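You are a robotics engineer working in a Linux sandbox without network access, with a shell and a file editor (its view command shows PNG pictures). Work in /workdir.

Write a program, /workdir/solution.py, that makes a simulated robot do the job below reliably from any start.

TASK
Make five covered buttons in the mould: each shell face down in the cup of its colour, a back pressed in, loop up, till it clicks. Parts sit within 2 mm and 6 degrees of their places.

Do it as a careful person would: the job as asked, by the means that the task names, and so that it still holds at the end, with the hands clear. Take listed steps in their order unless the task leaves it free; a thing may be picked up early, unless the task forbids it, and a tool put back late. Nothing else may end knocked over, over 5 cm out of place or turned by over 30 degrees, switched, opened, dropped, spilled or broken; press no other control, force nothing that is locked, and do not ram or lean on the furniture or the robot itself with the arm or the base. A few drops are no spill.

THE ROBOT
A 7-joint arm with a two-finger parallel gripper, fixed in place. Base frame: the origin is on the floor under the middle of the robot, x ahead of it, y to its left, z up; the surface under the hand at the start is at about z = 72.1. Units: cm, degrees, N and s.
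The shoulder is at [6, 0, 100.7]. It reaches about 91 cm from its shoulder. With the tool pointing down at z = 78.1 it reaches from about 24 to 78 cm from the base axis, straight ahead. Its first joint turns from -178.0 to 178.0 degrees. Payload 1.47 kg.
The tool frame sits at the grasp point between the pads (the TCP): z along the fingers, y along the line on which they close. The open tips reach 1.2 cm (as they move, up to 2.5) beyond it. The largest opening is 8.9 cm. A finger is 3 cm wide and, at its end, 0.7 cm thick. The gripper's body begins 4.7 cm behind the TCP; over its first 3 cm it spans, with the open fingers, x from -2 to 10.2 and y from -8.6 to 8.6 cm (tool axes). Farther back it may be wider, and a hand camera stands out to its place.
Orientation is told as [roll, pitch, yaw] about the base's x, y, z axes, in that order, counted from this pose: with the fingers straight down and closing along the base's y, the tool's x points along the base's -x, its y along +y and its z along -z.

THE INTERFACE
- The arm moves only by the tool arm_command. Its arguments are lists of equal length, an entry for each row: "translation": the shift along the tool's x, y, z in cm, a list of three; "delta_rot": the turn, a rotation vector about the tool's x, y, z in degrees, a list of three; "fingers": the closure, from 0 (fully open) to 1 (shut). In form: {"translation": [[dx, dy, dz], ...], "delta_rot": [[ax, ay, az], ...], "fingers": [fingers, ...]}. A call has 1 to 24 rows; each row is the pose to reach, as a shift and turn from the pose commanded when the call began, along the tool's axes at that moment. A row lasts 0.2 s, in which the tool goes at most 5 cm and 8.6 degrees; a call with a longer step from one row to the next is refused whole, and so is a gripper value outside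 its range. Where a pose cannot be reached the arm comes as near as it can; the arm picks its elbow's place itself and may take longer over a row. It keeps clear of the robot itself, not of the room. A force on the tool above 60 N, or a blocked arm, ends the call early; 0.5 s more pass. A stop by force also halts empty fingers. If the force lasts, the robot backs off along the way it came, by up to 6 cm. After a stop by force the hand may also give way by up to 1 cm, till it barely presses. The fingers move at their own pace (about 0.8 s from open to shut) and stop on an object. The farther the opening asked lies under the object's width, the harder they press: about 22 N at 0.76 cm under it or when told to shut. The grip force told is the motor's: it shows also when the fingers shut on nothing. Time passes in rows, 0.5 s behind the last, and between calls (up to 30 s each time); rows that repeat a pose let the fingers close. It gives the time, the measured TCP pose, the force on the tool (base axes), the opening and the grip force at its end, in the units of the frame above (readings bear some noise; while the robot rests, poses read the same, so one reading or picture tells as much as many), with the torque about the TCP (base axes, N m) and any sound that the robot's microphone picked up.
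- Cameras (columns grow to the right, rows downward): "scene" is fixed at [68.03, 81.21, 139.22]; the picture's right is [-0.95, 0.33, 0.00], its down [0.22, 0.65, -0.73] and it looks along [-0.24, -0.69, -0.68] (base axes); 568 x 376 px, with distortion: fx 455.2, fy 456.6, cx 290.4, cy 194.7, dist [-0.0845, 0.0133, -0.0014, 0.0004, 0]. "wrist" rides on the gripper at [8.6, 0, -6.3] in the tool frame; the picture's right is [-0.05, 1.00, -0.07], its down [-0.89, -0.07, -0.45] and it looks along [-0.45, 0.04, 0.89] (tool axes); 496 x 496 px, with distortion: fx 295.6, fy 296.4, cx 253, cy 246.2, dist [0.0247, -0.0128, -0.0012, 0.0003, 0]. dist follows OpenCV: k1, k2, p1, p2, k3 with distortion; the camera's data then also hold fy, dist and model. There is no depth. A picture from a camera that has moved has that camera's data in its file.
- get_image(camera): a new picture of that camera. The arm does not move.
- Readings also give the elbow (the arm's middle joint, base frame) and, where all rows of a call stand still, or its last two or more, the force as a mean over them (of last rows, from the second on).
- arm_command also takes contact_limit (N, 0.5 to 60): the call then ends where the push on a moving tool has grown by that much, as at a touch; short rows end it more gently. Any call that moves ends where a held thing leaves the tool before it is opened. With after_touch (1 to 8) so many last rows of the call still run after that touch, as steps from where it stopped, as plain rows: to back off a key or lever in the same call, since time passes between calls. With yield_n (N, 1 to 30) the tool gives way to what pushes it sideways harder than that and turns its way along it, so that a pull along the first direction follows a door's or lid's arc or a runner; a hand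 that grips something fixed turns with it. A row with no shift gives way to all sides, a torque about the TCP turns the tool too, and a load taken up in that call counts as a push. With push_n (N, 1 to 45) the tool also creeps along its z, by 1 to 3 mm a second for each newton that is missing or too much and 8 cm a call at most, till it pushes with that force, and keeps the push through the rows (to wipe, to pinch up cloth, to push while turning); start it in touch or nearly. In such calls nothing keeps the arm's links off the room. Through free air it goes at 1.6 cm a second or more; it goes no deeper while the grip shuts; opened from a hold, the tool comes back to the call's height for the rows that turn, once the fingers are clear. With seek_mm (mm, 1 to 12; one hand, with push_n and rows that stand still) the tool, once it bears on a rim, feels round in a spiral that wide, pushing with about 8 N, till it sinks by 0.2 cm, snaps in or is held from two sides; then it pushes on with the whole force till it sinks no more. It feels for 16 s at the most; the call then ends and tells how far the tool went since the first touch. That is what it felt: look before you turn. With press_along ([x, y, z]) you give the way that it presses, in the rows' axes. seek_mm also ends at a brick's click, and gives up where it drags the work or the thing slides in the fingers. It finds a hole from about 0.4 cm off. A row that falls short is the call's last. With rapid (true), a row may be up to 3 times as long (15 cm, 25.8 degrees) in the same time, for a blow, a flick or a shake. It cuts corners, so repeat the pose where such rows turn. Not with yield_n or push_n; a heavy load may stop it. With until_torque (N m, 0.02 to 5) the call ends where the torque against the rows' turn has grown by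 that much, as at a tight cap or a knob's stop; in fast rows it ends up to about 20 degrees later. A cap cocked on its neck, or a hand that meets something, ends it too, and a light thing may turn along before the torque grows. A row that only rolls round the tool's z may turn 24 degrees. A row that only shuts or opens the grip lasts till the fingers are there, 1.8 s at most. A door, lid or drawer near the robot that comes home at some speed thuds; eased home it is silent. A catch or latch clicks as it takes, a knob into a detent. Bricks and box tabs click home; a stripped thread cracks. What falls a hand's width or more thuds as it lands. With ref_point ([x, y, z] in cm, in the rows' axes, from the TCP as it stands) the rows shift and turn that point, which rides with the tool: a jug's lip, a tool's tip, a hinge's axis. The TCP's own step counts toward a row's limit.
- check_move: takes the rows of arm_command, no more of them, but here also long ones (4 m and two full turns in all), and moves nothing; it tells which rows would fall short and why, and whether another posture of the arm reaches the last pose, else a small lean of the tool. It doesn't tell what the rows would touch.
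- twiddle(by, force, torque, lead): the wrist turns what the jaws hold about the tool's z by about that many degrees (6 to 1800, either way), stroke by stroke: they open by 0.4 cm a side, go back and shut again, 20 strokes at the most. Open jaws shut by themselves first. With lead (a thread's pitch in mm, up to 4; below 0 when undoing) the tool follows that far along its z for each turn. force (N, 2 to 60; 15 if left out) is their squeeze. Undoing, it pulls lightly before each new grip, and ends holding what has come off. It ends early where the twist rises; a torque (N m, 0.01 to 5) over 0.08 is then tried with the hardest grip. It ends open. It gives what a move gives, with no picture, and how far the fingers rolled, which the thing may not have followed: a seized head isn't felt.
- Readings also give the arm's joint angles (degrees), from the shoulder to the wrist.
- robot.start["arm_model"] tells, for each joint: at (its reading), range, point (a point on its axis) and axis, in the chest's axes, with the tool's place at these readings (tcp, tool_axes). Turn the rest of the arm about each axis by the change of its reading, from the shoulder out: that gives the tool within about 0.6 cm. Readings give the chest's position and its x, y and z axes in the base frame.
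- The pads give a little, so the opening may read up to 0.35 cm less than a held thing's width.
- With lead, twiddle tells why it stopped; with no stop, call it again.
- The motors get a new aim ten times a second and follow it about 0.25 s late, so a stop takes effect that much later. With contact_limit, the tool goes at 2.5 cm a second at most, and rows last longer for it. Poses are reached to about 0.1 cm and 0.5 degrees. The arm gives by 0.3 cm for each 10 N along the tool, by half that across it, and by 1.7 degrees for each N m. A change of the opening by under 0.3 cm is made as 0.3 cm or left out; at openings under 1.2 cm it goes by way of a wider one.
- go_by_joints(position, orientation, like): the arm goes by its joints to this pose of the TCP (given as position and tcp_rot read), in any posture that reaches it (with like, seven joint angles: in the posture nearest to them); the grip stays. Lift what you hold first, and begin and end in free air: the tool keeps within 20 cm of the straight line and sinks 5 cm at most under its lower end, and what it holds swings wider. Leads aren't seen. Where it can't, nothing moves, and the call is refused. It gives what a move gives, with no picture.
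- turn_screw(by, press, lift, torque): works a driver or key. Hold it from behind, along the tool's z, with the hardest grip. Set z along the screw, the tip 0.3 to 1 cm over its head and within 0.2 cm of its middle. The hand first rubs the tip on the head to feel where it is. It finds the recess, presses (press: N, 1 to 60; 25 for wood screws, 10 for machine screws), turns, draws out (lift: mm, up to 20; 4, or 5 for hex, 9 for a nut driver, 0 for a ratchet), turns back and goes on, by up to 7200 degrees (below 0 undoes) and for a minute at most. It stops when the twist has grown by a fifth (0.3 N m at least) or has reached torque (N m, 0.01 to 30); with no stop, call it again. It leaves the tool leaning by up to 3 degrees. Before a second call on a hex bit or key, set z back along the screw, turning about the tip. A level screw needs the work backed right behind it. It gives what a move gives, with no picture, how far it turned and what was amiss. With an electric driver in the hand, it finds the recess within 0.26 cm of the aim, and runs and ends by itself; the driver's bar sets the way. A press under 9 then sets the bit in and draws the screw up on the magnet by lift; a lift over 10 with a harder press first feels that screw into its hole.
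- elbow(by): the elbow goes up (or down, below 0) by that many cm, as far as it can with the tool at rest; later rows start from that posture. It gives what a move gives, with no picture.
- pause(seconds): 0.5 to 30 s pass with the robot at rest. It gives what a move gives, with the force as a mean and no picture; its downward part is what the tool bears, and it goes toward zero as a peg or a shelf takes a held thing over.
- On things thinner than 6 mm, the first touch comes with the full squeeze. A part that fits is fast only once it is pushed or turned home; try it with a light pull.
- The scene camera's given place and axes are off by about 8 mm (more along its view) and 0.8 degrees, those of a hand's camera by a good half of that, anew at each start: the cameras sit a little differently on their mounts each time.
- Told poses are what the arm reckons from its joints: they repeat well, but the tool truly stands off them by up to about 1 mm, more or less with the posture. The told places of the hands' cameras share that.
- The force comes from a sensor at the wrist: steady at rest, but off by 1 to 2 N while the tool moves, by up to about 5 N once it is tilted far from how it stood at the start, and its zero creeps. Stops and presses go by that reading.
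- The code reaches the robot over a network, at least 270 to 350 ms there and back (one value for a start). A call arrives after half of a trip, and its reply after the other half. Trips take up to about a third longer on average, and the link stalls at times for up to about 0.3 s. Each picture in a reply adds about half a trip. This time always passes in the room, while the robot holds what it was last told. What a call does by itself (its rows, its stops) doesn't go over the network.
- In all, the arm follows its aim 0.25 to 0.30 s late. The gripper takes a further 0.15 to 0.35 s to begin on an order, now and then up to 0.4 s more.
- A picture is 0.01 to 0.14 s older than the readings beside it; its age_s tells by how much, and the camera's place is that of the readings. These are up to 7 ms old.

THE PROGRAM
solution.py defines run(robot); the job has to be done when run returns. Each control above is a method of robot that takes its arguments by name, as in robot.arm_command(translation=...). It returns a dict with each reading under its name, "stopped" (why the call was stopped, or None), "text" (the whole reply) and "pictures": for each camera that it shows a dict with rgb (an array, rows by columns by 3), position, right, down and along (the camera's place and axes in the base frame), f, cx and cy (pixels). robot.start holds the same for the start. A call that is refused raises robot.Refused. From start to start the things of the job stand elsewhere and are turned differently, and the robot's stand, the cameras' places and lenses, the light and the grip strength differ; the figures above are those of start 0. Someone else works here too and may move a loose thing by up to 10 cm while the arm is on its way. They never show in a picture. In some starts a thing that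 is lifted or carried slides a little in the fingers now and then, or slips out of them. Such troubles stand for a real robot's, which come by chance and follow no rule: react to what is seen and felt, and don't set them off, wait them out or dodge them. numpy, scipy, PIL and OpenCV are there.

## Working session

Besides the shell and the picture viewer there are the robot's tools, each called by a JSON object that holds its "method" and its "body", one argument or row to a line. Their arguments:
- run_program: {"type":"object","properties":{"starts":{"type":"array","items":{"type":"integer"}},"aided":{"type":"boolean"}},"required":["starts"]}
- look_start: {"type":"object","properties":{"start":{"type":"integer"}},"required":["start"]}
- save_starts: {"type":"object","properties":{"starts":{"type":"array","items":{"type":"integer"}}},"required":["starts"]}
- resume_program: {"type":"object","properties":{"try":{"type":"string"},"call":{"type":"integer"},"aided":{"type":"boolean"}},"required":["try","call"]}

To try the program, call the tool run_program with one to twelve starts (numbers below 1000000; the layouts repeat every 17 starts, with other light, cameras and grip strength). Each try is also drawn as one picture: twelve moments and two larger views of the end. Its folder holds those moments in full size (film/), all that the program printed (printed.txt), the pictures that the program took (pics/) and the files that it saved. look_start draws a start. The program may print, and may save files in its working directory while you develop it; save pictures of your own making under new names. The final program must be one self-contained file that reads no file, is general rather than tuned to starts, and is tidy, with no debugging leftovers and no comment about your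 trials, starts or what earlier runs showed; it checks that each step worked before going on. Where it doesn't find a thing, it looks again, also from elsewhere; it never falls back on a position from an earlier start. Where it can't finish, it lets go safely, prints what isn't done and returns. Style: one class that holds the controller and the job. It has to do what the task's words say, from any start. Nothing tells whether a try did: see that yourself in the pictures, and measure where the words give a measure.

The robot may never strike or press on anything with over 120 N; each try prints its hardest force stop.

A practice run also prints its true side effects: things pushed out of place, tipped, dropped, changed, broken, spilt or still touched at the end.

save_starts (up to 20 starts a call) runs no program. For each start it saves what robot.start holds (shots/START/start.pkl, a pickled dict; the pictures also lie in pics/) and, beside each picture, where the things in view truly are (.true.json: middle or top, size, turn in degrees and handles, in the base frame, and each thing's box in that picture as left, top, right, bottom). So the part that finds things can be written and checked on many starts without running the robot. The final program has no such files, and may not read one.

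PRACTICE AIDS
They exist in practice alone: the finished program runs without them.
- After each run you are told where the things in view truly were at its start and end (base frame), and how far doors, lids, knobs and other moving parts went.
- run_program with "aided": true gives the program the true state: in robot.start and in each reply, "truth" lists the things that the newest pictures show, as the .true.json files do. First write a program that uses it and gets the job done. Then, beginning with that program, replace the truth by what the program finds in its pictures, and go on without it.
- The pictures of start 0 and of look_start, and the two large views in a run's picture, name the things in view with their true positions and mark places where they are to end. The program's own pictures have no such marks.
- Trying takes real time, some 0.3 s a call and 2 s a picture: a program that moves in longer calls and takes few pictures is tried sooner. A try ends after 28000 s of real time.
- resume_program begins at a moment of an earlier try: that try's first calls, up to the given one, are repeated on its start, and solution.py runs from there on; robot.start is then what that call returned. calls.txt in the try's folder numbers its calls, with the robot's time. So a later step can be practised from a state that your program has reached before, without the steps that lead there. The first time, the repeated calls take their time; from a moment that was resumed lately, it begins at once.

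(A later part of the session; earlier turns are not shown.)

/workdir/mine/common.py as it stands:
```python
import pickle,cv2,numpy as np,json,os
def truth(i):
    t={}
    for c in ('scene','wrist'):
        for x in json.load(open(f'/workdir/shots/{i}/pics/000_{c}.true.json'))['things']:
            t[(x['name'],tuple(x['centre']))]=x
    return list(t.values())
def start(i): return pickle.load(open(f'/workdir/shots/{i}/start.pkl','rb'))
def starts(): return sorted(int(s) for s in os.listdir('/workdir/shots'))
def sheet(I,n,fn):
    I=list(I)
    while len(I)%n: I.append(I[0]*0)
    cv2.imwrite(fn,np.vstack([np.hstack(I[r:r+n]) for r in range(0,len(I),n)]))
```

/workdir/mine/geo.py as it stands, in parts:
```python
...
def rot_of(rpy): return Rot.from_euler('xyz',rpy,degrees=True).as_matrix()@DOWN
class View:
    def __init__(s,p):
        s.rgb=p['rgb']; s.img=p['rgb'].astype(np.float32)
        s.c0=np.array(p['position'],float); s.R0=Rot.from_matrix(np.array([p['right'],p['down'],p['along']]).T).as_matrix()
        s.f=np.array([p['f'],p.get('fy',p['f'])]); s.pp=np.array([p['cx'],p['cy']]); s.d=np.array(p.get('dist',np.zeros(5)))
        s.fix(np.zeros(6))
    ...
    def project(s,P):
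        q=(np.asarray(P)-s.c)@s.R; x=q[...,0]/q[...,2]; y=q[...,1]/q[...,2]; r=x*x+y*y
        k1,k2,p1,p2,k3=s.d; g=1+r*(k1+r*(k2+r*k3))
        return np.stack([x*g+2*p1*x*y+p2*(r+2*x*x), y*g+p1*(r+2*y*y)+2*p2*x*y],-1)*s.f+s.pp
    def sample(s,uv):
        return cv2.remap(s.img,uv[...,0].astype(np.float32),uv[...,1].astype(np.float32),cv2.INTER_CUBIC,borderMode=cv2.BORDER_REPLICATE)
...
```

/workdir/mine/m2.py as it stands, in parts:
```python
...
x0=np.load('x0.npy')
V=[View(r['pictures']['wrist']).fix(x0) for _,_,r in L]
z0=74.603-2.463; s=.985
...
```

View /workdir/mine/o.png

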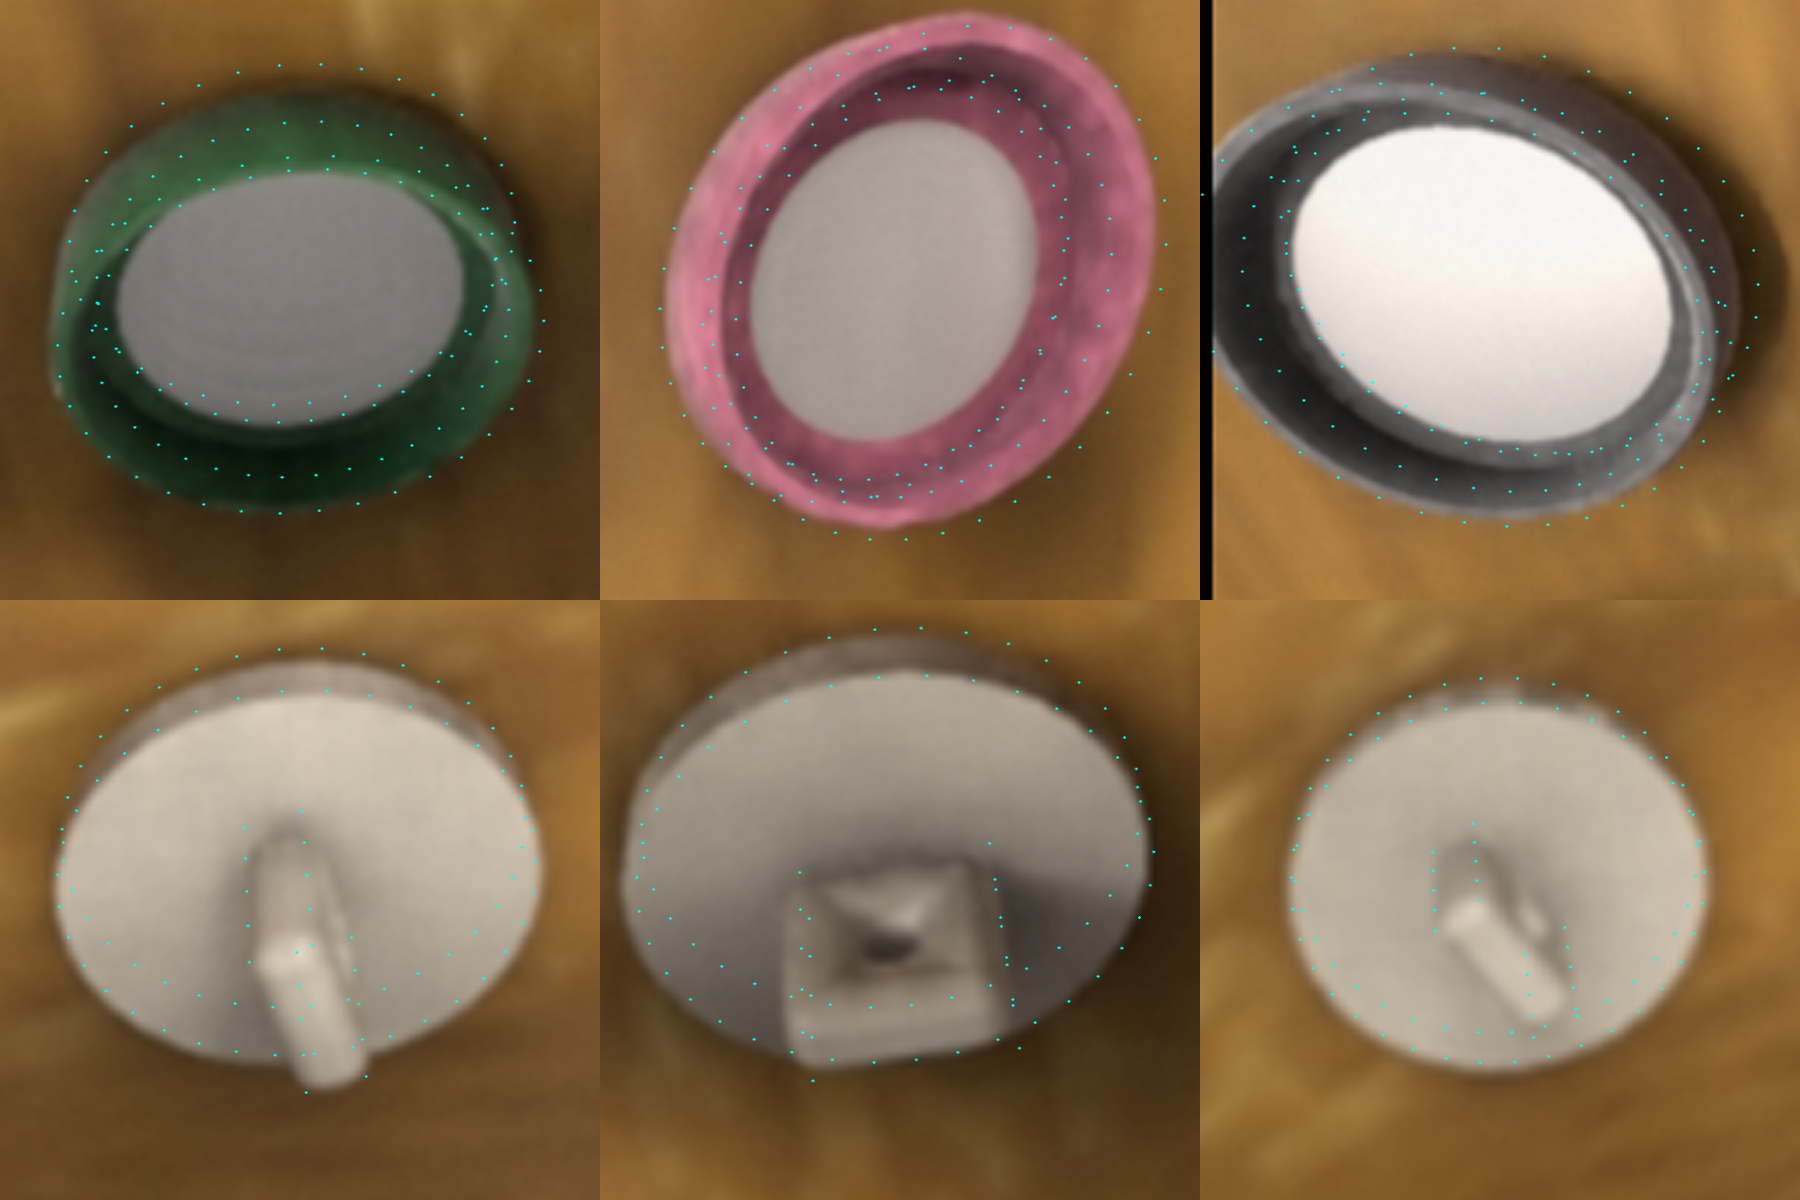

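```bash
cd /workdir/mine; cat > m3.py <<'EOF'
from geo import *
I=[]
cand=[]
for i in starts():
    d=start(i); v=View(d['pictures']['scene']); R=rot_of(d['tcp_rot']); p=np.array(d['position'])
    e=R.T@(v.c-p); e/=np.linalg.norm(e[:2])
    top=v.project(p+R@[0,0,-20]); 
    cand.append((i,e,top))
for axis in (1,0):
  c=sorted([c for c in cand if c[2][1]>-25 and 30<c[2][0]<540],key=lambda c:-abs(c[1][axis]))[:4]
  for i,e,top in c:
    d=start(i); v=View(d['pictures']['scene']); R=rot_of(d['tcp_rot']); p=np.array(d['position'])
    k=14
    a,b=np.meshgrid(np.arange(-17*k,17*k)/k,np.arange(-35*k,5*k)/k)
    T=np.stack([a*(axis==1),a*(axis==0),b],-1)
    im=np.clip(v.sample(v.project(p+T@R.T))[:,:,::-1]*1.2+15,0,255).astype(np.uint8).copy()
    for g in range(-15,16,5): cv2.line(im,((g+17)*k,0),((g+17)*k,999),(0,255,255 if g else 0),1)
    for g in range(-35,5,5): cv2.line(im,(0,(g+35)*k),(999,(g+35)*k),(0,255,255 if g else 0),1)
    cv2.putText(im,f'{i} {e.round(2)}',(5,20),0,.6,(0,0,255),2)
    I.append(im)
sheet(I,4,'o.png')
C=[]
for i in starts():
    d=start(i); v=View(d['pictures']['wrist']); R=rot_of(d['tcp_rot']); p=np.array(d['position'])
    C.append(np.r_[R.T@(v.c-p),R.T@v.R[:,2],v.f[0],v.d[0],p,d['joint angles']])
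np.set_printoptions(suppress=True,precision=2,linewidth=200)
print(np.min(C,0),np.max(C,0),sep='\n')
EOF
python3 m3.py
```

```text
[   8.33   -0.53   -6.61   -0.59   -0.07    0.81  225.3     0.01    0.22  -14.9    95.53 -124.6   -60.3   -73.7    95.    -51.4    60.5  -163.2 ]
[  9.62   0.67  -5.7   -0.45   0.07   0.89 303.9    0.08  51.28  46.34 107.4   98.     3.8   75.8  140.5   57.3   94.3  136.1 ]
```

View /workdir/mine/o.png

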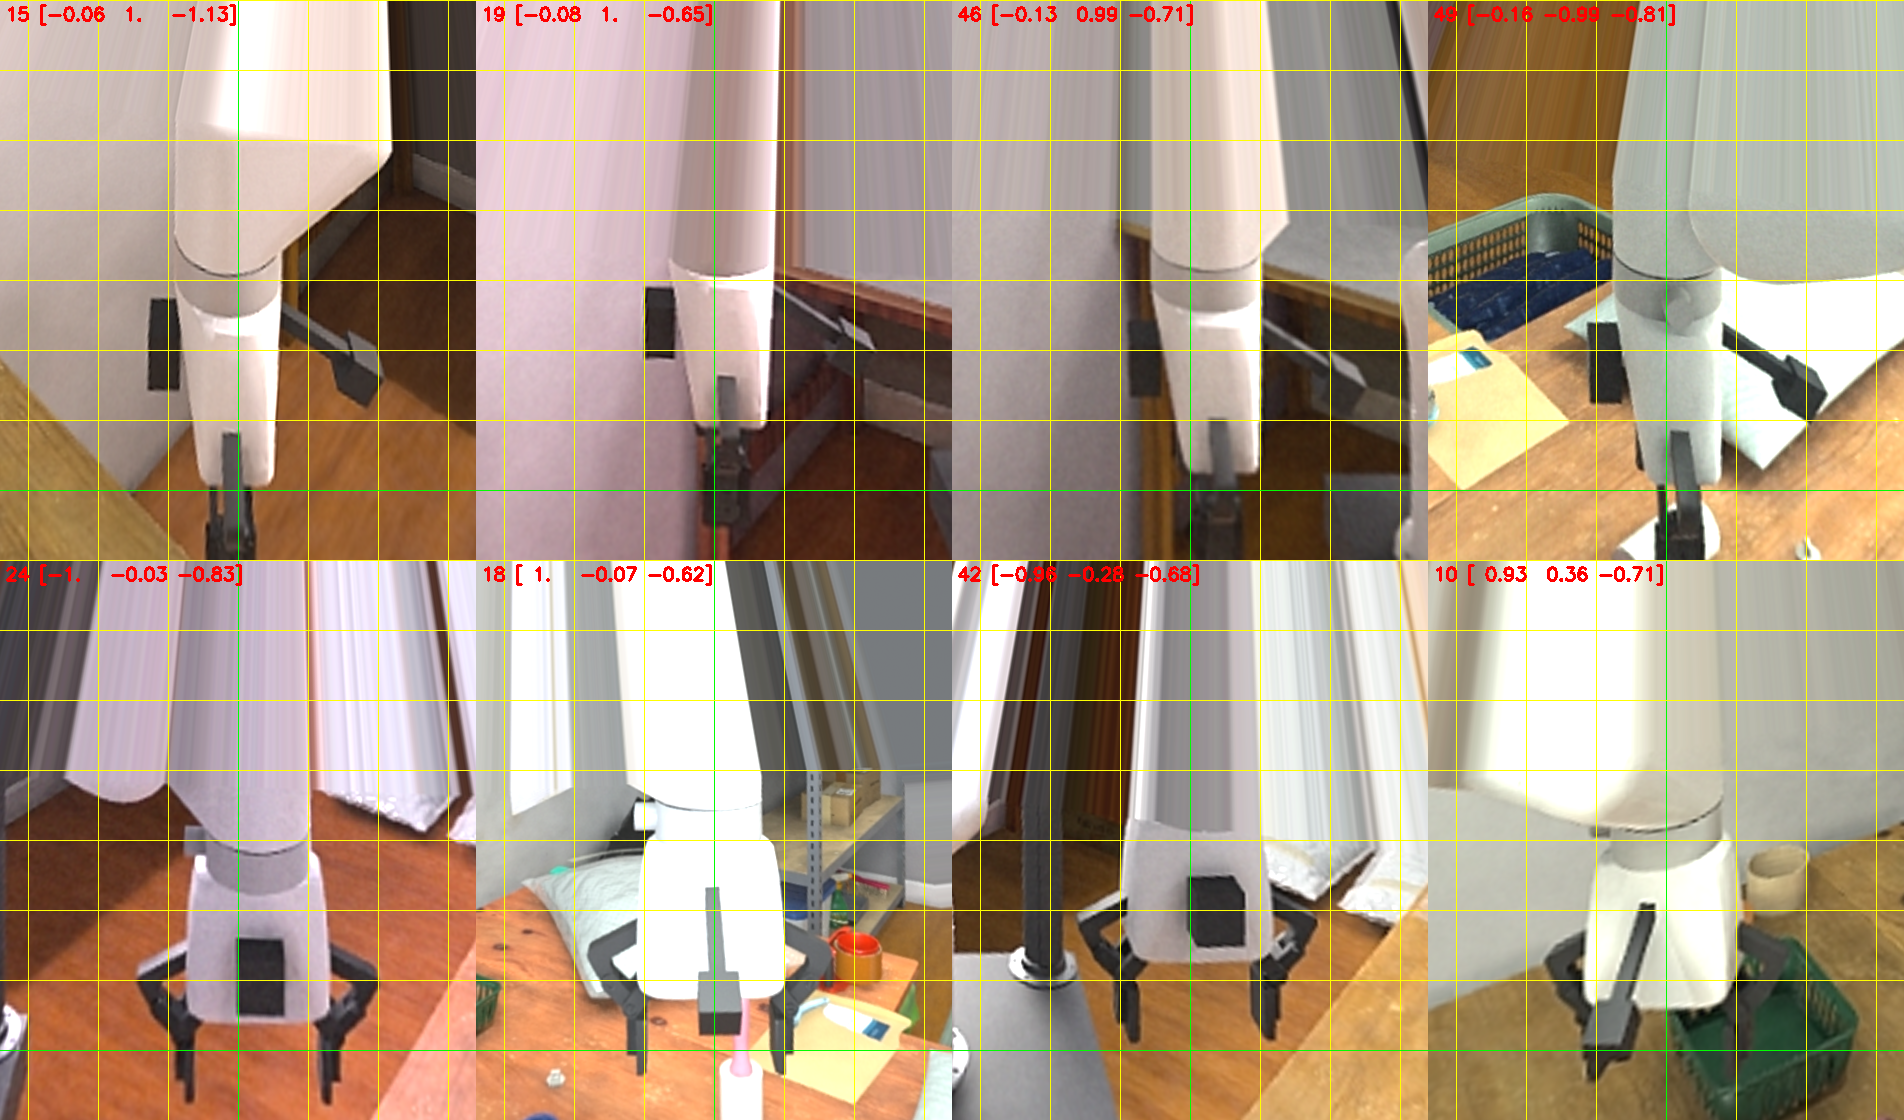

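```bash
cd /workdir && python3 -c "
import numpy as np; print(np.load('mine/x0.npy').round(3))"; cat > mine/base.py <<'EOF'
import pickle
import numpy as np
from scipy.spatial.transform import Rotation as Rot

DOWN = np.diag([-1.0, 1.0, -1.0])

def rot_of(rpy):
    return Rot.from_euler('xyz', rpy, degrees=True).as_matrix() @ DOWN
def rpy_of(R):
    return Rot.from_matrix(R @ DOWN).as_euler('xyz', degrees=True)
def att(p, spin=0, out=0, side=0):
    az = np.degrees(np.arctan2(p[1], p[0] - 6))
    return (Rot.from_euler('z', az, degrees=True) * Rot.from_rotvec([side, -out, 0], degrees=True) * Rot.from_euler('z', 180 + spin, degrees=True)).as_matrix() @ DOWN
def tip(w):
    return np.sqrt(5.5**2 - (3.5465 - (8.9 - w) / 2)**2) - 2.96

class Base:
    def __init__(self, robot):
        self.robot = robot
        self.last = robot.start
        self.sync()
        self.f = 0.0
        self.log = []
    def sync(self):
        self.p = np.array(self.last['position'], float)
        self.R = rot_of(self.last['tcp_rot'])
    def show(self, tag):
        r = self.last
        extra = [l for l in r['text'].split('\n') if l.split(':')[0] not in ('time_s','position','tcp_rot','wrist_force','moment','gripper_width','grasp_force','joint angles','elbow','chest position','chest axes',"joints allow a turn about the tool's z of")]
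        print(r['time_s'], tag, r['position'], 'err', (np.array(r['position']) - self.p).round(2), Rot.from_matrix(rot_of(r['tcp_rot']) @ self.R.T).as_rotvec(degrees=True).round(1), 'F', r['wrist_force'], 'M', r['moment'], 'w', r['gripper_width'], r['grasp_force'], np.round(r['joint angles']).astype(int), extra)
    def move(self, p, R=None, w=None, step=4.5, hold=0, tag='', **kw):
        p = np.asarray(p, float)
        R = self.R if R is None else R
        f = self.f if w is None else 1 - w / 8.9
        d = self.R.T @ (p - self.p)
        rv = Rot.from_matrix(self.R.T @ R).as_rotvec(degrees=True)
        n = max(1, int(np.ceil(max(np.linalg.norm(d) / step, np.linalg.norm(rv) / 8.0))))
        s = [min(1, (i + 1) / n) for i in range(n + hold)]
        r = self.robot.arm_command(translation=[(d * k).tolist() for k in s], delta_rot=[(rv * k).tolist() for k in s], fingers=[f] * len(s), **kw)
        self.p, self.R, self.f = p, R, f
        self.last = r
        self.show(tag + str(kw or ''))
        if r['stopped'] or np.linalg.norm(p - r['position']) > .3 or 'push_n' in kw:
            print('   sync', r['stopped'], [k for k in r])
            self.p = np.array(r['position'])
            if not kw: self.sync()
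        return r
    def snap(self, tag, cam='wrist'):
        r = self.robot.get_image(camera=cam)
        self.log.append((tag, self.last, r))
        return r
    def canon(self, p, **kw):
        self.move([self.p[0], self.p[1], 108], tag='up')
        R = att(p, **kw)
        az = np.degrees(np.arctan2(p[1], p[0] - 6))
        self.last = self.robot.go_by_joints(position=list(p), orientation=rpy_of(R).tolist(), like=[az, 0, 0, 100, 0, 80, 0])
        self.p, self.R = np.array(p, float), R
        self.show('joints')
EOF
cat mine/base.py - > solution.py <<'EOF'

class Job(Base):
    def tr(self, r, name):
        print('   TRUTH', [(t['centre'], t['tilt'], t['foot_top_z']) for t in r['truth'] if t['name'] in name])
    def run(self):
        self.canon([48, 18, 108])
        z0 = 72.14
        cup = np.array([61.874, 22.306]); sh = np.array([51.5, 8.62]); bk = np.array([43.2, 30.83])
        R = att(cup)
        P = np.r_[cup, z0 + 9]
        self.move(P, R, w=5.3)
        for d in [(0,0,0),(.05,0,0),(.1,0,0),(.15,0,0),(.2,0,0),(.15,0,0),(.1,0,0),(.05,0,0),(0,0,0),(0,.05,0),(0,.1,0),(0,.2,0),(0,.1,0),(0,0,0),(0,0,-1),(0,0,-2),(0,0,-1),(0,0,0),(0,0,-1),(0,0,-2),(0,3,0),(0,0,0),(0,-3,0),(0,0,0),(0,3,0),(0,0,0),(0,-3,0),(0,0,0),(0,0,0)]:
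            self.move(P + d, tag=str(d))
        self.move(np.r_[sh, z0 + 6], att(sh), hold=1); self.snap('pre')
        self.move(np.r_[sh, z0 + tip(3.7) + .6], step=1.5)
        self.move(self.p, w=3.0, tag='grip'); self.tr(self.snap('grip'), ['green button shell'])
        self.move(self.p + [0, 0, 4], step=2); self.tr(self.snap('lift'), ['green button shell'])
        self.move(np.r_[cup, z0 + tip(3.7) + .6 + 3.2], R); self.tr(self.snap('over'), ['green button shell'])
        self.move(self.p - [0, 0, 1.8], step=.1, contact_limit=4, tag='down'); self.tr(self.snap('down'), ['green button shell'])
        self.move(self.p + [0, 0, .1])
        self.move(self.p, w=4.6, tag='open')
        self.move(self.p + [0, 0, 3.5], step=2, hold=1); self.tr(self.snap('placed'), ['green button shell', 'button mould'])
        self.move(np.r_[bk, z0 + 7], rot_of([0, 0, 33 - 180]), w=1.8, hold=1); self.snap('pre')
        self.move(np.r_[bk, z0 + tip(1.8) + .75], step=1.5)
        self.move(self.p, w=0, tag='grip'); self.tr(self.snap('grip'), ['large button back'])
        self.move(self.p + [0, 0, 4.5], step=2); self.tr(self.snap('lift'), ['large button back'])
        self.move(np.r_[cup, z0 + tip(1.8) + .75 + 3.7], R); self.tr(self.snap('over'), ['large button back'])
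        self.move(self.p - [0, 0, 1.8], step=.1, contact_limit=4, tag='down'); self.tr(self.snap('down'), ['large button back'])
        for k in range(8):
            r = self.move(self.p - [0, 0, .2], step=.05, hold=2, tag='press')
            if abs(r['wrist_force'][2]) > 42: break
        self.tr(self.snap('pressed'), ['large button back'])
        self.move(np.r_[self.p[:2], z0 + tip(1.8) + 3.2], step=.3, tag='ease')
        self.move(self.p, w=1.8, tag='open')
        self.move(self.p + [0, 0, 3.5], step=2, hold=1); self.tr(self.snap('placed'), ['green button shell', 'button mould', 'large button back'])
        self.move(self.p + [0, 0, 2], att(cup, out=-25), hold=1); self.snap('side')
        pickle.dump(self.log, open('log.pkl', 'wb'))

def run(robot):
    Job(robot).run()
EOF
```

```text
[ 2.4000e-02  1.6900e-01  2.1400e-01 -9.7000e-02  2.0000e-02  4.4000e-01
  5.7962e+01  2.6738e+01  6.1874e+01  2.2306e+01  6.5791e+01  1.7876e+01
  5.5642e+01  2.0738e+01  5.9549e+01  1.6305e+01  2.3640e+00  1.9260e+00
  7.4603e+01  1.2630e+00]
```

{"method": "run_program", "body": {
  "starts": [0],
  "aided": true
}}

```text
start 0: the program ran to its end; ended at 106 s after 73 calls; force stops 0; side effects: none; picture: runs/005_start0/film.png
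truly, at the start (base frame, cm): red button shell middle [59.7, 2.6, 72.7], turned -14.0 degrees; green button shell middle [51.5, 8.7, 72.7], turned -134.0 degrees; blue button shell middle [46.9, 16.5, 72.7], turned 132.0 degrees; yellow button shell middle [80.0, -2.7, 72.7], turned -27.0 degrees; pink button shell middle [42.5, 39.3, 72.7], turned 126.0 degrees; large button back middle [51.1, 48.0, 72.9], turned -22.0 degrees; large button back middle [43.2, 30.9, 72.9], turned 33.0 degrees; large button back middle [63.0, -5.6, 72.9], turned 10.0 degrees; small button back middle [66.8, 9.8, 72.9], turned 168.0 degrees; small button back middle [79.4, 21.8, 72.9], turned 168.0 degrees; button mould middle [59.8, 20.6, 73.3], turned -48.0 degrees; grey button shell middle [37.0, 33.0, 72.7], turned 117.0 degrees; lint roller middle [68.3, 35.6, 74.6], turned 87.0 degrees
truly, at the end (base frame, cm): red button shell middle [59.7, 2.6, 72.7], turned -14.0 degrees; green button shell middle [61.9, 22.4, 74.4], turned -124.0 degrees; blue button shell middle [46.9, 16.5, 72.7], turned 132.0 degrees; yellow button shell middle [80.0, -2.7, 72.7], turned -27.0 degrees; pink button shell middle [42.5, 39.3, 72.7], turned 126.0 degrees; large button back middle [51.1, 48.0, 72.9], turned -22.0 degrees; large button back middle [61.9, 22.4, 75.3], turned 22.0 degrees; small button back middle [66.8, 9.8, 72.9], turned 168.0 degrees; small button back middle [79.4, 21.8, 72.9], turned 168.0 degrees; button mould middle [59.8, 20.6, 73.3], turned -48.0 degrees; lint roller middle [68.3, 35.6, 74.6], turned 87.0 degrees; grey button shell middle [37.0, 33.0, 72.7], turned 117.0 degrees; small green basket middle [92.9, 6.7, 74.9], turned 124.0 degrees; torn brown envelope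 middle [83.9, 59.3, 72.3]
 force: [-7.81, -1.29, 12.95]', 'heard: snap']
90.5 press [61.84, 22.36, 77.8] err [-0.03  0.01  0.48] [-0.   0.1  0. ] F [-9.7, -2.1, 16.3] M [-0.01, 0.24, 0.0] w 0.48 20.3 [20 39  2 95 -2 47  1] ['mean force: [-9.71, -2.11, 16.31]']
   sync None ['stopped', 'text', 'time_s', 'position', 'tcp_rot', 'wrist_force', 'mean force', 'moment', 'gripper_width', 'grasp_force', 'joint angles', 'elbow', "joints allow a turn about the tool's z of", 'chest position', 'chest axes', 'truth', 'pictures']
92.8 press [61.84, 22.36, 77.8] err [0.  0.  0.2] [0. 0. 0.] F [-11.5, -3.1, 19.8] M [0.01, 0.29, 0.0] w 0.48 20.1 [20 39  2 95 -2 47  1] ['mean force: [-11.6, -2.82, 19.69]']
95.1 press [61.84, 22.37, 77.8] err [0.   0.01 0.4 ] [0. 0. 0.] F [-13.5, -3.6, 23.1] M [-0.06, 0.33, 0.0] w 0.48 19.8 [20 39  2 95 -2 47  1] ['mean force: [-13.43, -3.54, 23.09]']
   sync None ['stopped', 'text', 'time_s', 'position', 'tcp_rot', 'wrist_force', 'mean force', 'moment', 'gripper_width', 'grasp_force', 'joint angles', 'elbow', "joints allow a turn about the tool's z of", 'chest position', 'chest axes', 'truth', 'pictures']
97.4 press [61.84, 22.37, 77.8] err [0.  0.  0.2] [0. 0. 0.] F [-15.1, -4.4, 26.5] M [-0.07, 0.41, -0.01] w 0.48 20.9 [20 39  2 95 -2 47  1] ['mean force: [-15.37, -4.33, 26.45]']
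   TRUTH [([51.1, 48.0, 72.9], 0, [72.1, 73.7]), ([61.9, 22.4, 75.3], 0, [74.5, 76.1]), ([63.0, -5.6, 72.9], 0, [72.1, 73.7])]
99.0 ease [61.84, 22.37, 77.8] err [ 0.    0.   -0.08] [0. 0. 0.] F [-12.7, -3.3, 21.4] M [-0.03, 0.29, -0.01] w 0.48 20.4 [20 39  2 95 -2 47  1] []
101.3 open [61.82, 22.35, 77.8] err [-0.02 -0.02 -0.08] [-0.1 -0.1 -0.1] F [0.1, -0.2, 0.4] M [0.03, 0.02, 0.0] w 1.8 0.0 [20 38  2 95 -2 46  1] ['mean force: [-0.09, -0.1, 0.64]']
102.9  [61.86, 22.26, 80.12] err [ 0.02 -0.11 -1.26] [-0.1 -0.1 -0.1] F [0.2, -0.3, 0.5] M [0.05, 0.02, 0.0] w 1.8 0.1 [20 36  2 95 -2 49  1] []
   sync None ['stopped', 'text', 'time_s', 'position', 'tcp_rot', 'wrist_force', 'moment', 'gripper_width', 'grasp_force', 'joint angles', 'elbow', "joints allow a turn about the tool's z of", 'chest position', 'chest axes', 'truth', 'pictures']
   TRUTH [([61.9, 22.4, 74.4], 0, [73.9, 75.0]), ([51.1, 48.0, 72.9], 0, [72.1, 73.7]), ([61.9, 22.4, 75.3], 0, [74.5, 76.1]), ([63.0, -5.6, 72.9], 0, [72.1, 73.7]), ([59.8, 20.6, 73.3], 0, [72.1, 74.6])]
105.3  [61.91, 22.31, 82.08] err [ 0.05  0.05 -0.04] [-0.2 -0.1  0. ] F [0.0, -1.3, 0.5] M [0.18, -0.04, -0.08] w 1.8 0.0 [ 21  64   2  41  -2 100   1] []
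```

```bash
cd /workdir && cut -c1-260 runs/005_start0/printed.txt | sed -e "s/\['stopped', 'text'.*wrist_force'//" ; cd mine; python3 -c "
from common import *
L=pickle.load(open('../runs/005_start0/log.pkl','rb'))
I=[]
for t,a,r in L:
    im=r['pictures']['wrist']['rgb'][:,:,::-1][130:430,90:390]; im=cv2.resize(im,None,fx=1.3,fy=1.3,interpolation=cv2.INTER_CUBIC); cv2.putText(im,t,(5,20),0,.7,(255,255,255),2); I.append(im)
sheet(I,5,'o.png')"
```

```text
1.1 up [44.71, 11.81, 108.01] err [-0.02 -0.01  0.01] [ 0.1 -0.1 -0. ] F [0.1, 0.2, 0.4] M [-0.02, 0.02, 0.0] w 8.87 0.0 [  96  -37  -58  111  -30   90 -136] []
4.8 joints [48.02, 17.96, 108.05] err [ 0.02 -0.04  0.05] [0.  0.  0.1] F [-0.1, -0.4, 0.6] M [0.05, 0.0, 0.0] w 8.87 0.2 [ 27  -4  -4 103   0  81   0] []
7.3  [61.89, 22.27, 81.08] err [ 0.02 -0.04 -0.06] [-0.   0.3 -0.2] F [0.2, -0.2, 0.0] M [0.04, 0.03, 0.0] w 5.27 0.0 [22 36  0 94  0 51  0] []
8.4 (0, 0, 0) [61.9, 22.3, 81.17] err [ 0.03 -0.01  0.03] [ 0.1  0.1 -0.2] F [0.2, -0.2, 0.1] M [0.03, 0.03, 0.01] w 5.27 0.1 [22 35  0 94  0 51  0] ['mean force: [0.11, -0.16, 0.21]']
9.4 (0.05, 0, 0) [61.9, 22.3, 81.17] err [-0.02 -0.01  0.03] [ 0.1  0.1 -0.2] F [0.2, -0.2, 0.1] M [0.04, 0.03, 0.01] w 5.27 0.0 [22 35  0 94  0 51  0] []
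10.6 (0.1, 0, 0) [62.0, 22.25, 81.16] err [ 0.03 -0.06  0.02] [ 0.   0.2 -0.2] F [0.3, -0.2, 0.4] M [0.03, 0.05, 0.01] w 5.27 0.1 [22 36  0 94  0 51  0] []
11.7 (0.15, 0, 0) [61.99, 22.26, 81.17] err [-0.03 -0.05  0.03] [ 0.1  0.1 -0.2] F [0.3, -0.1, 0.4] M [0.01, 0.05, 0.01] w 5.27 0.1 [22 36  0 94  0 51  0] []
12.8 (0.2, 0, 0) [62.11, 22.3, 81.15] err [ 0.04 -0.01  0.01] [ 0.   0.2 -0.2] F [0.5, -0.1, 0.4] M [0.02, 0.07, 0.0] w 5.27 0.1 [22 36  0 93  0 51  0] []
13.8 (0.15, 0, 0) [62.03, 22.35, 81.16] err [0.01 0.04 0.02] [ 0.1  0.1 -0.2] F [0.4, -0.1, 0.6] M [0.02, 0.06, 0.0] w 5.27 0.0 [22 36  0 94  0 51  0] []
14.9 (0.1, 0, 0) [62.03, 22.34, 81.15] err [0.06 0.03 0.01] [ 0.   0.2 -0.2] F [0.2, -0.3, 0.6] M [0.05, 0.03, 0.01] w 5.27 0.0 [22 36  0 94  0 51  0] []
16.0 (0.05, 0, 0) [61.91, 22.29, 81.18] err [-0.01 -0.02  0.04] [ 0.1  0.1 -0.2] F [0.3, -0.3, 0.2] M [0.04, 0.05, 0.01] w 5.27 0.1 [22 35  0 94  0 51  0] []
17.1 (0, 0, 0) [61.9, 22.29, 81.16] err [ 0.03 -0.02  0.02] [ 0.   0.2 -0.2] F [0.5, -0.3, 0.4] M [0.05, 0.08, 0.01] w 5.27 0.1 [22 35  0 94  0 51  0] []
18.2 (0, 0.05, 0) [61.9, 22.29, 81.16] err [ 0.03 -0.07  0.02] [ 0.1  0.1 -0.2] F [0.7, -0.2, 0.4] M [0.04, 0.11, 0.01] w 5.27 0.0 [22 35  0 94  0 51  0] []
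19.4 (0, 0.1, 0) [61.85, 22.42, 81.18] err [-0.02  0.01  0.04] [ 0.1  0.1 -0.2] F [0.2, -0.3, 0.4] M [0.05, 0.03, 0.0] w 5.27 0.1 [22 35  0 94  0 51  0] []
20.5 (0, 0.2, 0) [61.87, 22.5, 81.16] err [-0.   -0.01  0.02] [ 0.   0.2 -0.2] F [0.3, -0.1, 0.1] M [0.02, 0.04, 0.0] w 5.27 0.2 [22 36  0 94  0 51  0] []
21.6 (0, 0.1, 0) [61.86, 22.38, 81.18] err [-0.01 -0.03  0.04] [ 0.1  0.1 -0.2] F [-0.3, -0.1, 0.1] M [0.01, -0.04, 0.0] w 5.27 0.1 [22 35  0 94  0 51  0] []
22.6 (0, 0, 0) [61.89, 22.24, 81.18] err [ 0.02 -0.07  0.04] [ 0.   0.2 -0.2] F [0.0, -0.3, 0.7] M [0.03, 0.0, 0.0] w 5.27 0.1 [22 35  0 94  0 51  0] []
23.8 (0, 0, -1) [61.88, 22.3, 80.13] err [ 0.01 -0.01 -0.01] [ 0.   0.2 -0.2] F [-0.3, -0.3, 0.1] M [0.04, -0.05, 0.0] w 5.27 0.0 [22 36  0 94  0 50  0] []
24.9 (0, 0, -2) [61.91, 22.32, 79.15] err [0.04 0.01 0.01] [ 0.1  0.1 -0.2] F [0.4, -0.5, 0.7] M [0.09, 0.06, 0.0] w 5.27 0.0 [22 37  0 94  0 48  0] []
25.9 (0, 0, -1) [61.86, 22.3, 80.14] err [-0.01 -0.01  0.  ] [ 0.1  0.1 -0.2] F [0.2, -0.3, 0.7] M [0.04, 0.03, 0.0] w 5.27 0.0 [22 36  0 94  0 50  0] []
27.0 (0, 0, 0) [61.82, 22.29, 81.09] err [-0.05 -0.02 -0.05] [ 0.   0.2 -0.2] F [0.0, 0.1, 0.4] M [0.0, 0.0, 0.0] w 5.27 0.0 [22 35  0 94  0 51  0] []
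28.1 (0, 0, -1) [61.83, 22.33, 80.11] err [-0.04  0.02 -0.03] [ 0.   0.2 -0.2] F [0.1, -0.4, 0.4] M [0.07, 0.01, 0.01] w 5.27 0.0 [22 36  0 94  0 50  0] []
29.3 (0, 0, -2) [61.88, 22.34, 79.18] err [0.01 0.03 0.04] [ 0.1  0.1 -0.2] F [0.2, -0.1, 0.7] M [0.02, 0.04, 0.0] w 5.27 0.0 [22 37  0 94  0 48  0] []
31.2 (0, 3, 0) [61.84, 25.24, 81.05] err [-0.03 -0.07 -0.09] [ 0.   0.2 -0.2] F [0.0, 0.2, 0.2] M [-0.03, -0.01, 0.0] w 5.27 0.0 [24 38  1 90  0 52  3] []
32.3 (0, 0, 0) [61.86, 22.31, 81.09] err [-0.01  0.   -0.05] [ 0.1  0.2 -0.1] F [0.3, 0.1, 0.5] M [-0.01, 0.06, 0.0] w 5.27 0.1 [21 35  0 94  0 51  0] []
33.4 (0, -3, 0) [61.86, 19.3, 81.2] err [-0.01 -0.01  0.06] [ 0.1  0.2 -0.1] F [0.4, -0.4, 0.0] M [0.07, 0.07, 0.0] w 5.27 0.1 [19 33  0 97  0 50 -3] []
35.3 (0, 0, 0) [61.89, 22.31, 81.14] err [0.02 0.   0.  ] [ 0.   0.2 -0.2] F [0.2, -0.6, 0.3] M [0.09, 0.04, 0.01] w 5.27 0.1 [21 35  1 94  0 51  0] []
36.5 (0, 3, 0) [61.85, 25.39, 81.2] err [-0.02  0.08  0.06] [ 0.1  0.1 -0.1] F [0.1, -0.4, 0.3] M [0.08, 0.02, 0.0] w 5.27 0.1 [24 38  1 90 -1 52  3] []
37.6 (0, 0, 0) [61.84, 22.4, 81.14] err [-0.03  0.09  0.  ] [ 0.1  0.2 -0.1] F [0.0, 0.0, 0.2] M [0.03, 0.01, 0.01] w 5.27 0.1 [21 35  1 94  0 51  0] []
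39.5 (0, -3, 0) [61.9, 19.32, 81.14] err [0.03 0.01 0.  ] [ 0.   0.2 -0.2] F [0.2, -0.3, 0.4] M [0.04, 0.03, 0.0] w 5.27 0.0 [19 34  0 97  0 50 -2] []
41.5 (0, 0, 0) [61.86, 22.25, 81.12] err [-0.01 -0.06 -0.02] [ 0.1  0.1 -0.2] F [0.1, -0.1, 0.5] M [0.01, 0.01, 0.0] w 5.27 0.0 [21 35  1 94  0 51  0] []
43.4 (0, 0, 0) [61.86, 22.26, 81.12] err [-0.01 -0.05 -0.02] [ 0.1  0.1 -0.2] F [0.3, 0.0, 0.6] M [0.0, 0.05, 0.0] w 5.27 0.1 [21 35  1 94  0 51  0] ['mean force: [0.19, -0.06, 0.54]']
45.3  [51.45, 8.65, 78.17] err [-0.05  0.03  0.03] [ 0.  -0.1  0.1] F [0.5, -0.3, 0.6] M [0.05, 0.08, 0.01] w 5.27 0.0 [ 14  17  -3 130   2  33  -1] []
47.1  [51.51, 8.65, 75.16] err [ 0.01  0.03 -0.04] [0.  0.  0.2] F [0.3, -0.4, 0.4] M [0.06, 0.04, 0.01] w 5.27 0.1 [ 14  21  -3 130   2  29  -2] []
49.4 grip [51.5, 8.64, 75.18] err [ 0.    0.02 -0.02] [ 0.  -0.1  0.2] F [-0.1, -0.4, 0.1] M [0.07, -0.01, 0.01] w 3.67 17.0 [ 14  21  -3 130   2  29  -2] ['mean force: [0.03, -0.35, 0.33]']
   TRUTH [([51.5, 8.6, 72.7], 0, [72.1, 73.2])]
51.2  [51.41, 8.6, 79.24] err [-0.09 -0.02  0.04] [ 0.  -0.1  0.2] F [-0.3, -0.2, 0.3] M [0.03, -0.04, 0.0] w 3.67 16.9 [ 14  15  -3 130   1  35  -1] []
   TRUTH [([51.4, 8.6, 76.7], 0, [76.1, 77.2])]
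53.4  [61.94, 22.36, 78.34] err [ 0.07  0.05 -0.06] [-0.2  0.2  0. ] F [0.4, -0.4, 0.5] M [0.07, 0.04, 0.01] w 3.67 17.0 [21 38  2 94 -1 48  1] []
   TRUTH [([61.9, 22.4, 75.8], 0, [75.3, 76.4])]
58.4 down{'contact_limit': 4} [61.85, 22.35, 77.0] err [-0.02  0.04  0.4 ] [-0.1  0.2 -0.1] F [0.0, 0.2, 1.3] M [0.01, 0.05, 0.01] w 3.67 17.0 [20 39  2 95 -1 46  1] ["stopped in row 18: the force on the tool changed by as much as was asked; the commanded pose
   sync stopped in row 18: the force on the tool changed by as much as was asked; the commanded pose now lies on the row's line, as far along as the tool got , 'moment', 'gripper_width', 'grasp_
   TRUTH [([61.8, 22.4, 74.5], 0, [73.9, 75.0])]
60.0  [61.83, 22.36, 77.12] err [-0.02  0.01  0.02] [-0.1  0.2 -0.1] F [-0.2, 0.2, 0.5] M [-0.02, -0.02, 0.01] w 3.67 17.3 [20 39  2 95 -1 46  1] []
61.5 open [61.83, 22.36, 77.11] err [-0.02  0.01  0.01] [-0.1  0.2  0. ] F [0.2, 0.0, 0.6] M [0.01, 0.02, 0.01] w 4.59 0.1 [20 39  2 95 -1 46  1] ['mean force: [0.01, -0.08, 0.63]']
63.0  [61.87, 22.31, 80.61] err [ 0.02 -0.04  0.01] [-0.   0.1 -0.1] F [0.5, 0.1, 0.5] M [-0.01, 0.08, 0.01] w 4.59 0.2 [20 36  2 94 -1 50  1] []
   TRUTH [([61.8, 22.4, 74.4], 0, [73.9, 75.0]), ([59.8, 20.6, 73.3], 0, [72.1, 74.6])]
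65.6  [43.16, 30.82, 79.13] err [-0.04 -0.01 -0.01] [ 0.1 -0.1 -0.1] F [0.0, -0.2, 0.1] M [0.04, 0.0, 0.0] w 1.8 0.1 [ 32  18   8 126  -4  36  10] []
67.6  [43.19, 30.8, 75.44] err [-0.01 -0.03  0.01] [ 0.1  0.1 -0.1] F [0.2, 0.0, 0.4] M [0.01, 0.02, 0.0] w 1.8 0.1 [ 32  24   7 126  -6  31  11] []
69.3 grip [43.16, 30.8, 75.41] err [-0.04 -0.03 -0.02] [ 0.1 -0.  -0.1] F [0.1, -0.1, 0.5] M [0.02, 0.01, 0.0] w 0.48 20.9 [ 32  24   7 126  -6  31  11] ['mean force: [-0.03, -0.08, 0.47]']
   TRUTH [([51.1, 48.0, 72.9], 0, [72.1, 73.7]), ([43.2, 30.8, 72.9], 0, [72.1, 73.7]), ([63.0, -5.6, 72.9], 0, [72.1, 73.7])]
71.3  [43.2, 30.81, 79.94] err [ 0.   -0.02  0.01] [ 0.1 -0.  -0.1] F [-0.4, 0.0, 0.1] M [0.0, -0.06, 0.0] w 0.48 20.1 [ 31  18   8 125  -4  37  10] []
   TRUTH [([51.1, 48.0, 72.9], 0, [72.1, 73.7]), ([43.2, 30.9, 77.4], 0, [76.6, 78.2]), ([63.0, -5.6, 72.9], 0, [72.1, 73.7])]
74.0  [61.95, 22.26, 79.15] err [ 0.08 -0.05  0.02] [ 0.  -0.1  0. ] F [-0.3, -0.4, 0.4] M [0.07, -0.04, 0.0] w 0.48 20.7 [20 37  2 95 -2 48  1] []
   TRUTH [([51.1, 48.0, 72.9], 0, [72.1, 73.7]), ([62.0, 22.3, 76.6], 0, [75.8, 77.4]), ([63.0, -5.6, 72.9], 0, [72.1, 73.7])]
78.5 down{'contact_limit': 4} [61.85, 22.32, 77.94] err [-0.02  0.01  0.61] [ 0.1 -0.1  0. ] F [-0.7, 0.5, 1.2] M [0.04, -0.02, 0.01] w 0.48 20.3 [20 38  2 95 -2 47  1] ["stopped in row 16: the force on the tool changed by as much as was asked; the commanded p
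   sync stopped in row 16: the force on the tool changed by as much as was asked; the commanded pose now lies on the row's line, as far along as the tool got , 'moment', 'gripper_width', 'grasp_
   TRUTH [([51.1, 48.0, 72.9], 0, [72.1, 73.7]), ([61.9, 22.4, 75.4], 1, [74.6, 76.3]), ([63.0, -5.6, 72.9], 0, [72.1, 73.7])]
81.3 press [61.86, 22.33, 77.93] err [0.01 0.01 0.19] [ 0.3 -0.1  0.1] F [-1.3, 0.7, 3.8] M [0.06, 0.07, 0.0] w 0.48 20.2 [20 38  2 95 -2 46  1] ['mean force: [-1.33, 0.62, 3.78]']
83.6 press [61.87, 22.35, 77.92] err [0.02 0.03 0.38] [ 0.3 -0.1  0.1] F [-3.0, 0.1, 6.5] M [0.05, 0.08, 0.0] w 0.48 20.7 [20 38  2 95 -2 46  1] ['mean force: [-2.91, 0.11, 6.95]']
   sync None , 'mean force', 'moment', 'gripper_width', 'grasp_force', 'joint angles', 'elbow', "joints allow a turn about the tool's z of", 'chest position', 'chest axes', 'truth', 'pictures']
85.9 press [61.87, 22.36, 77.9] err [0.   0.01 0.18] [0. 0. 0.] F [-4.7, -0.6, 10.2] M [0.02, 0.16, 0.0] w 0.48 20.7 [20 38  2 95 -2 46  1] ['mean force: [-4.77, -0.66, 10.23]']
88.2 press [61.84, 22.36, 77.8] err [-0.03  0.01  0.28] [-0.   0.1  0. ] F [-7.8, -1.1, 13.0] M [-0.02, 0.21, 0.0] w 0.48 20.4 [20 38  2 95 -2 47  1] ['mean force: [-7.81, -1.29, 12.95]', 'heard: snap']
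90.5 press [61.84, 22.36, 77.8] err [-0.03  0.01  0.48] [-0.   0.1  0. ] F [-9.7, -2.1, 16.3] M [-0.01, 0.24, 0.0] w 0.48 20.3 [20 39  2 95 -2 47  1] ['mean force: [-9.71, -2.11, 16.31]']
   sync None , 'mean force', 'moment', 'gripper_width', 'grasp_force', 'joint angles', 'elbow', "joints allow a turn about the tool's z of", 'chest position', 'chest axes', 'truth', 'pictures']
92.8 press [61.84, 22.36, 77.8] err [0.  0.  0.2] [0. 0. 0.] F [-11.5, -3.1, 19.8] M [0.01, 0.29, 0.0] w 0.48 20.1 [20 39  2 95 -2 47  1] ['mean force: [-11.6, -2.82, 19.69]']
95.1 press [61.84, 22.37, 77.8] err [0.   0.01 0.4 ] [0. 0. 0.] F [-13.5, -3.6, 23.1] M [-0.06, 0.33, 0.0] w 0.48 19.8 [20 39  2 95 -2 47  1] ['mean force: [-13.43, -3.54, 23.09]']
   sync None , 'mean force', 'moment', 'gripper_width', 'grasp_force', 'joint angles', 'elbow', "joints allow a turn about the tool's z of", 'chest position', 'chest axes', 'truth', 'pictures']
97.4 press [61.84, 22.37, 77.8] err [0.  0.  0.2] [0. 0. 0.] F [-15.1, -4.4, 26.5] M [-0.07, 0.41, -0.01] w 0.48 20.9 [20 39  2 95 -2 47  1] ['mean force: [-15.37, -4.33, 26.45]']
   TRUTH [([51.1, 48.0, 72.9], 0, [72.1, 73.7]), ([61.9, 22.4, 75.3], 0, [74.5, 76.1]), ([63.0, -5.6, 72.9], 0, [72.1, 73.7])]
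99.0 ease [61.84, 22.37, 77.8] err [ 0.    0.   -0.08] [0. 0. 0.] F [-12.7, -3.3, 21.4] M [-0.03, 0.29, -0.01] w 0.48 20.4 [20 39  2 95 -2 47  1] []
101.3 open [61.82, 22.35, 77.8] err [-0.02 -0.02 -0.08] [-0.1 -0.1 -0.1] F [0.1, -0.2, 0.4] M [0.03, 0.02, 0.0] w 1.8 0.0 [20 38  2 95 -2 46  1] ['mean force: [-0.09, -0.1, 0.64]']
102.9  [61.86, 22.26, 80.12] err [ 0.02 -0.11 -1.26] [-0.1 -0.1 -0.1] F [0.2, -0.3, 0.5] M [0.05, 0.02, 0.0] w 1.8 0.1 [20 36  2 95 -2 49  1] []
   sync None , 'moment', 'gripper_width', 'grasp_force', 'joint angles', 'elbow', "joints allow a turn about the tool's z of", 'chest position', 'chest axes', 'truth', 'pictures']
   TRUTH [([61.9, 22.4, 74.4], 0, [73.9, 75.0]), ([51.1, 48.0, 72.9], 0, [72.1, 73.7]), ([61.9, 22.4, 75.3], 0, [74.5, 76.1]), ([63.0, -5.6, 72.9], 0, [72.1, 73.7]), ([59.8, 20.6, 73.3], 0, [72.1, 74.6])]
105.3  [61.91, 22.31, 82.08] err [ 0.05  0.05 -0.04] [-0.2 -0.1  0. ] F [0.0, -1.3, 0.5] M [0.18, -0.04, -0.08] w 1.8 0.0 [ 21  64   2  41  -2 100   1] []
```

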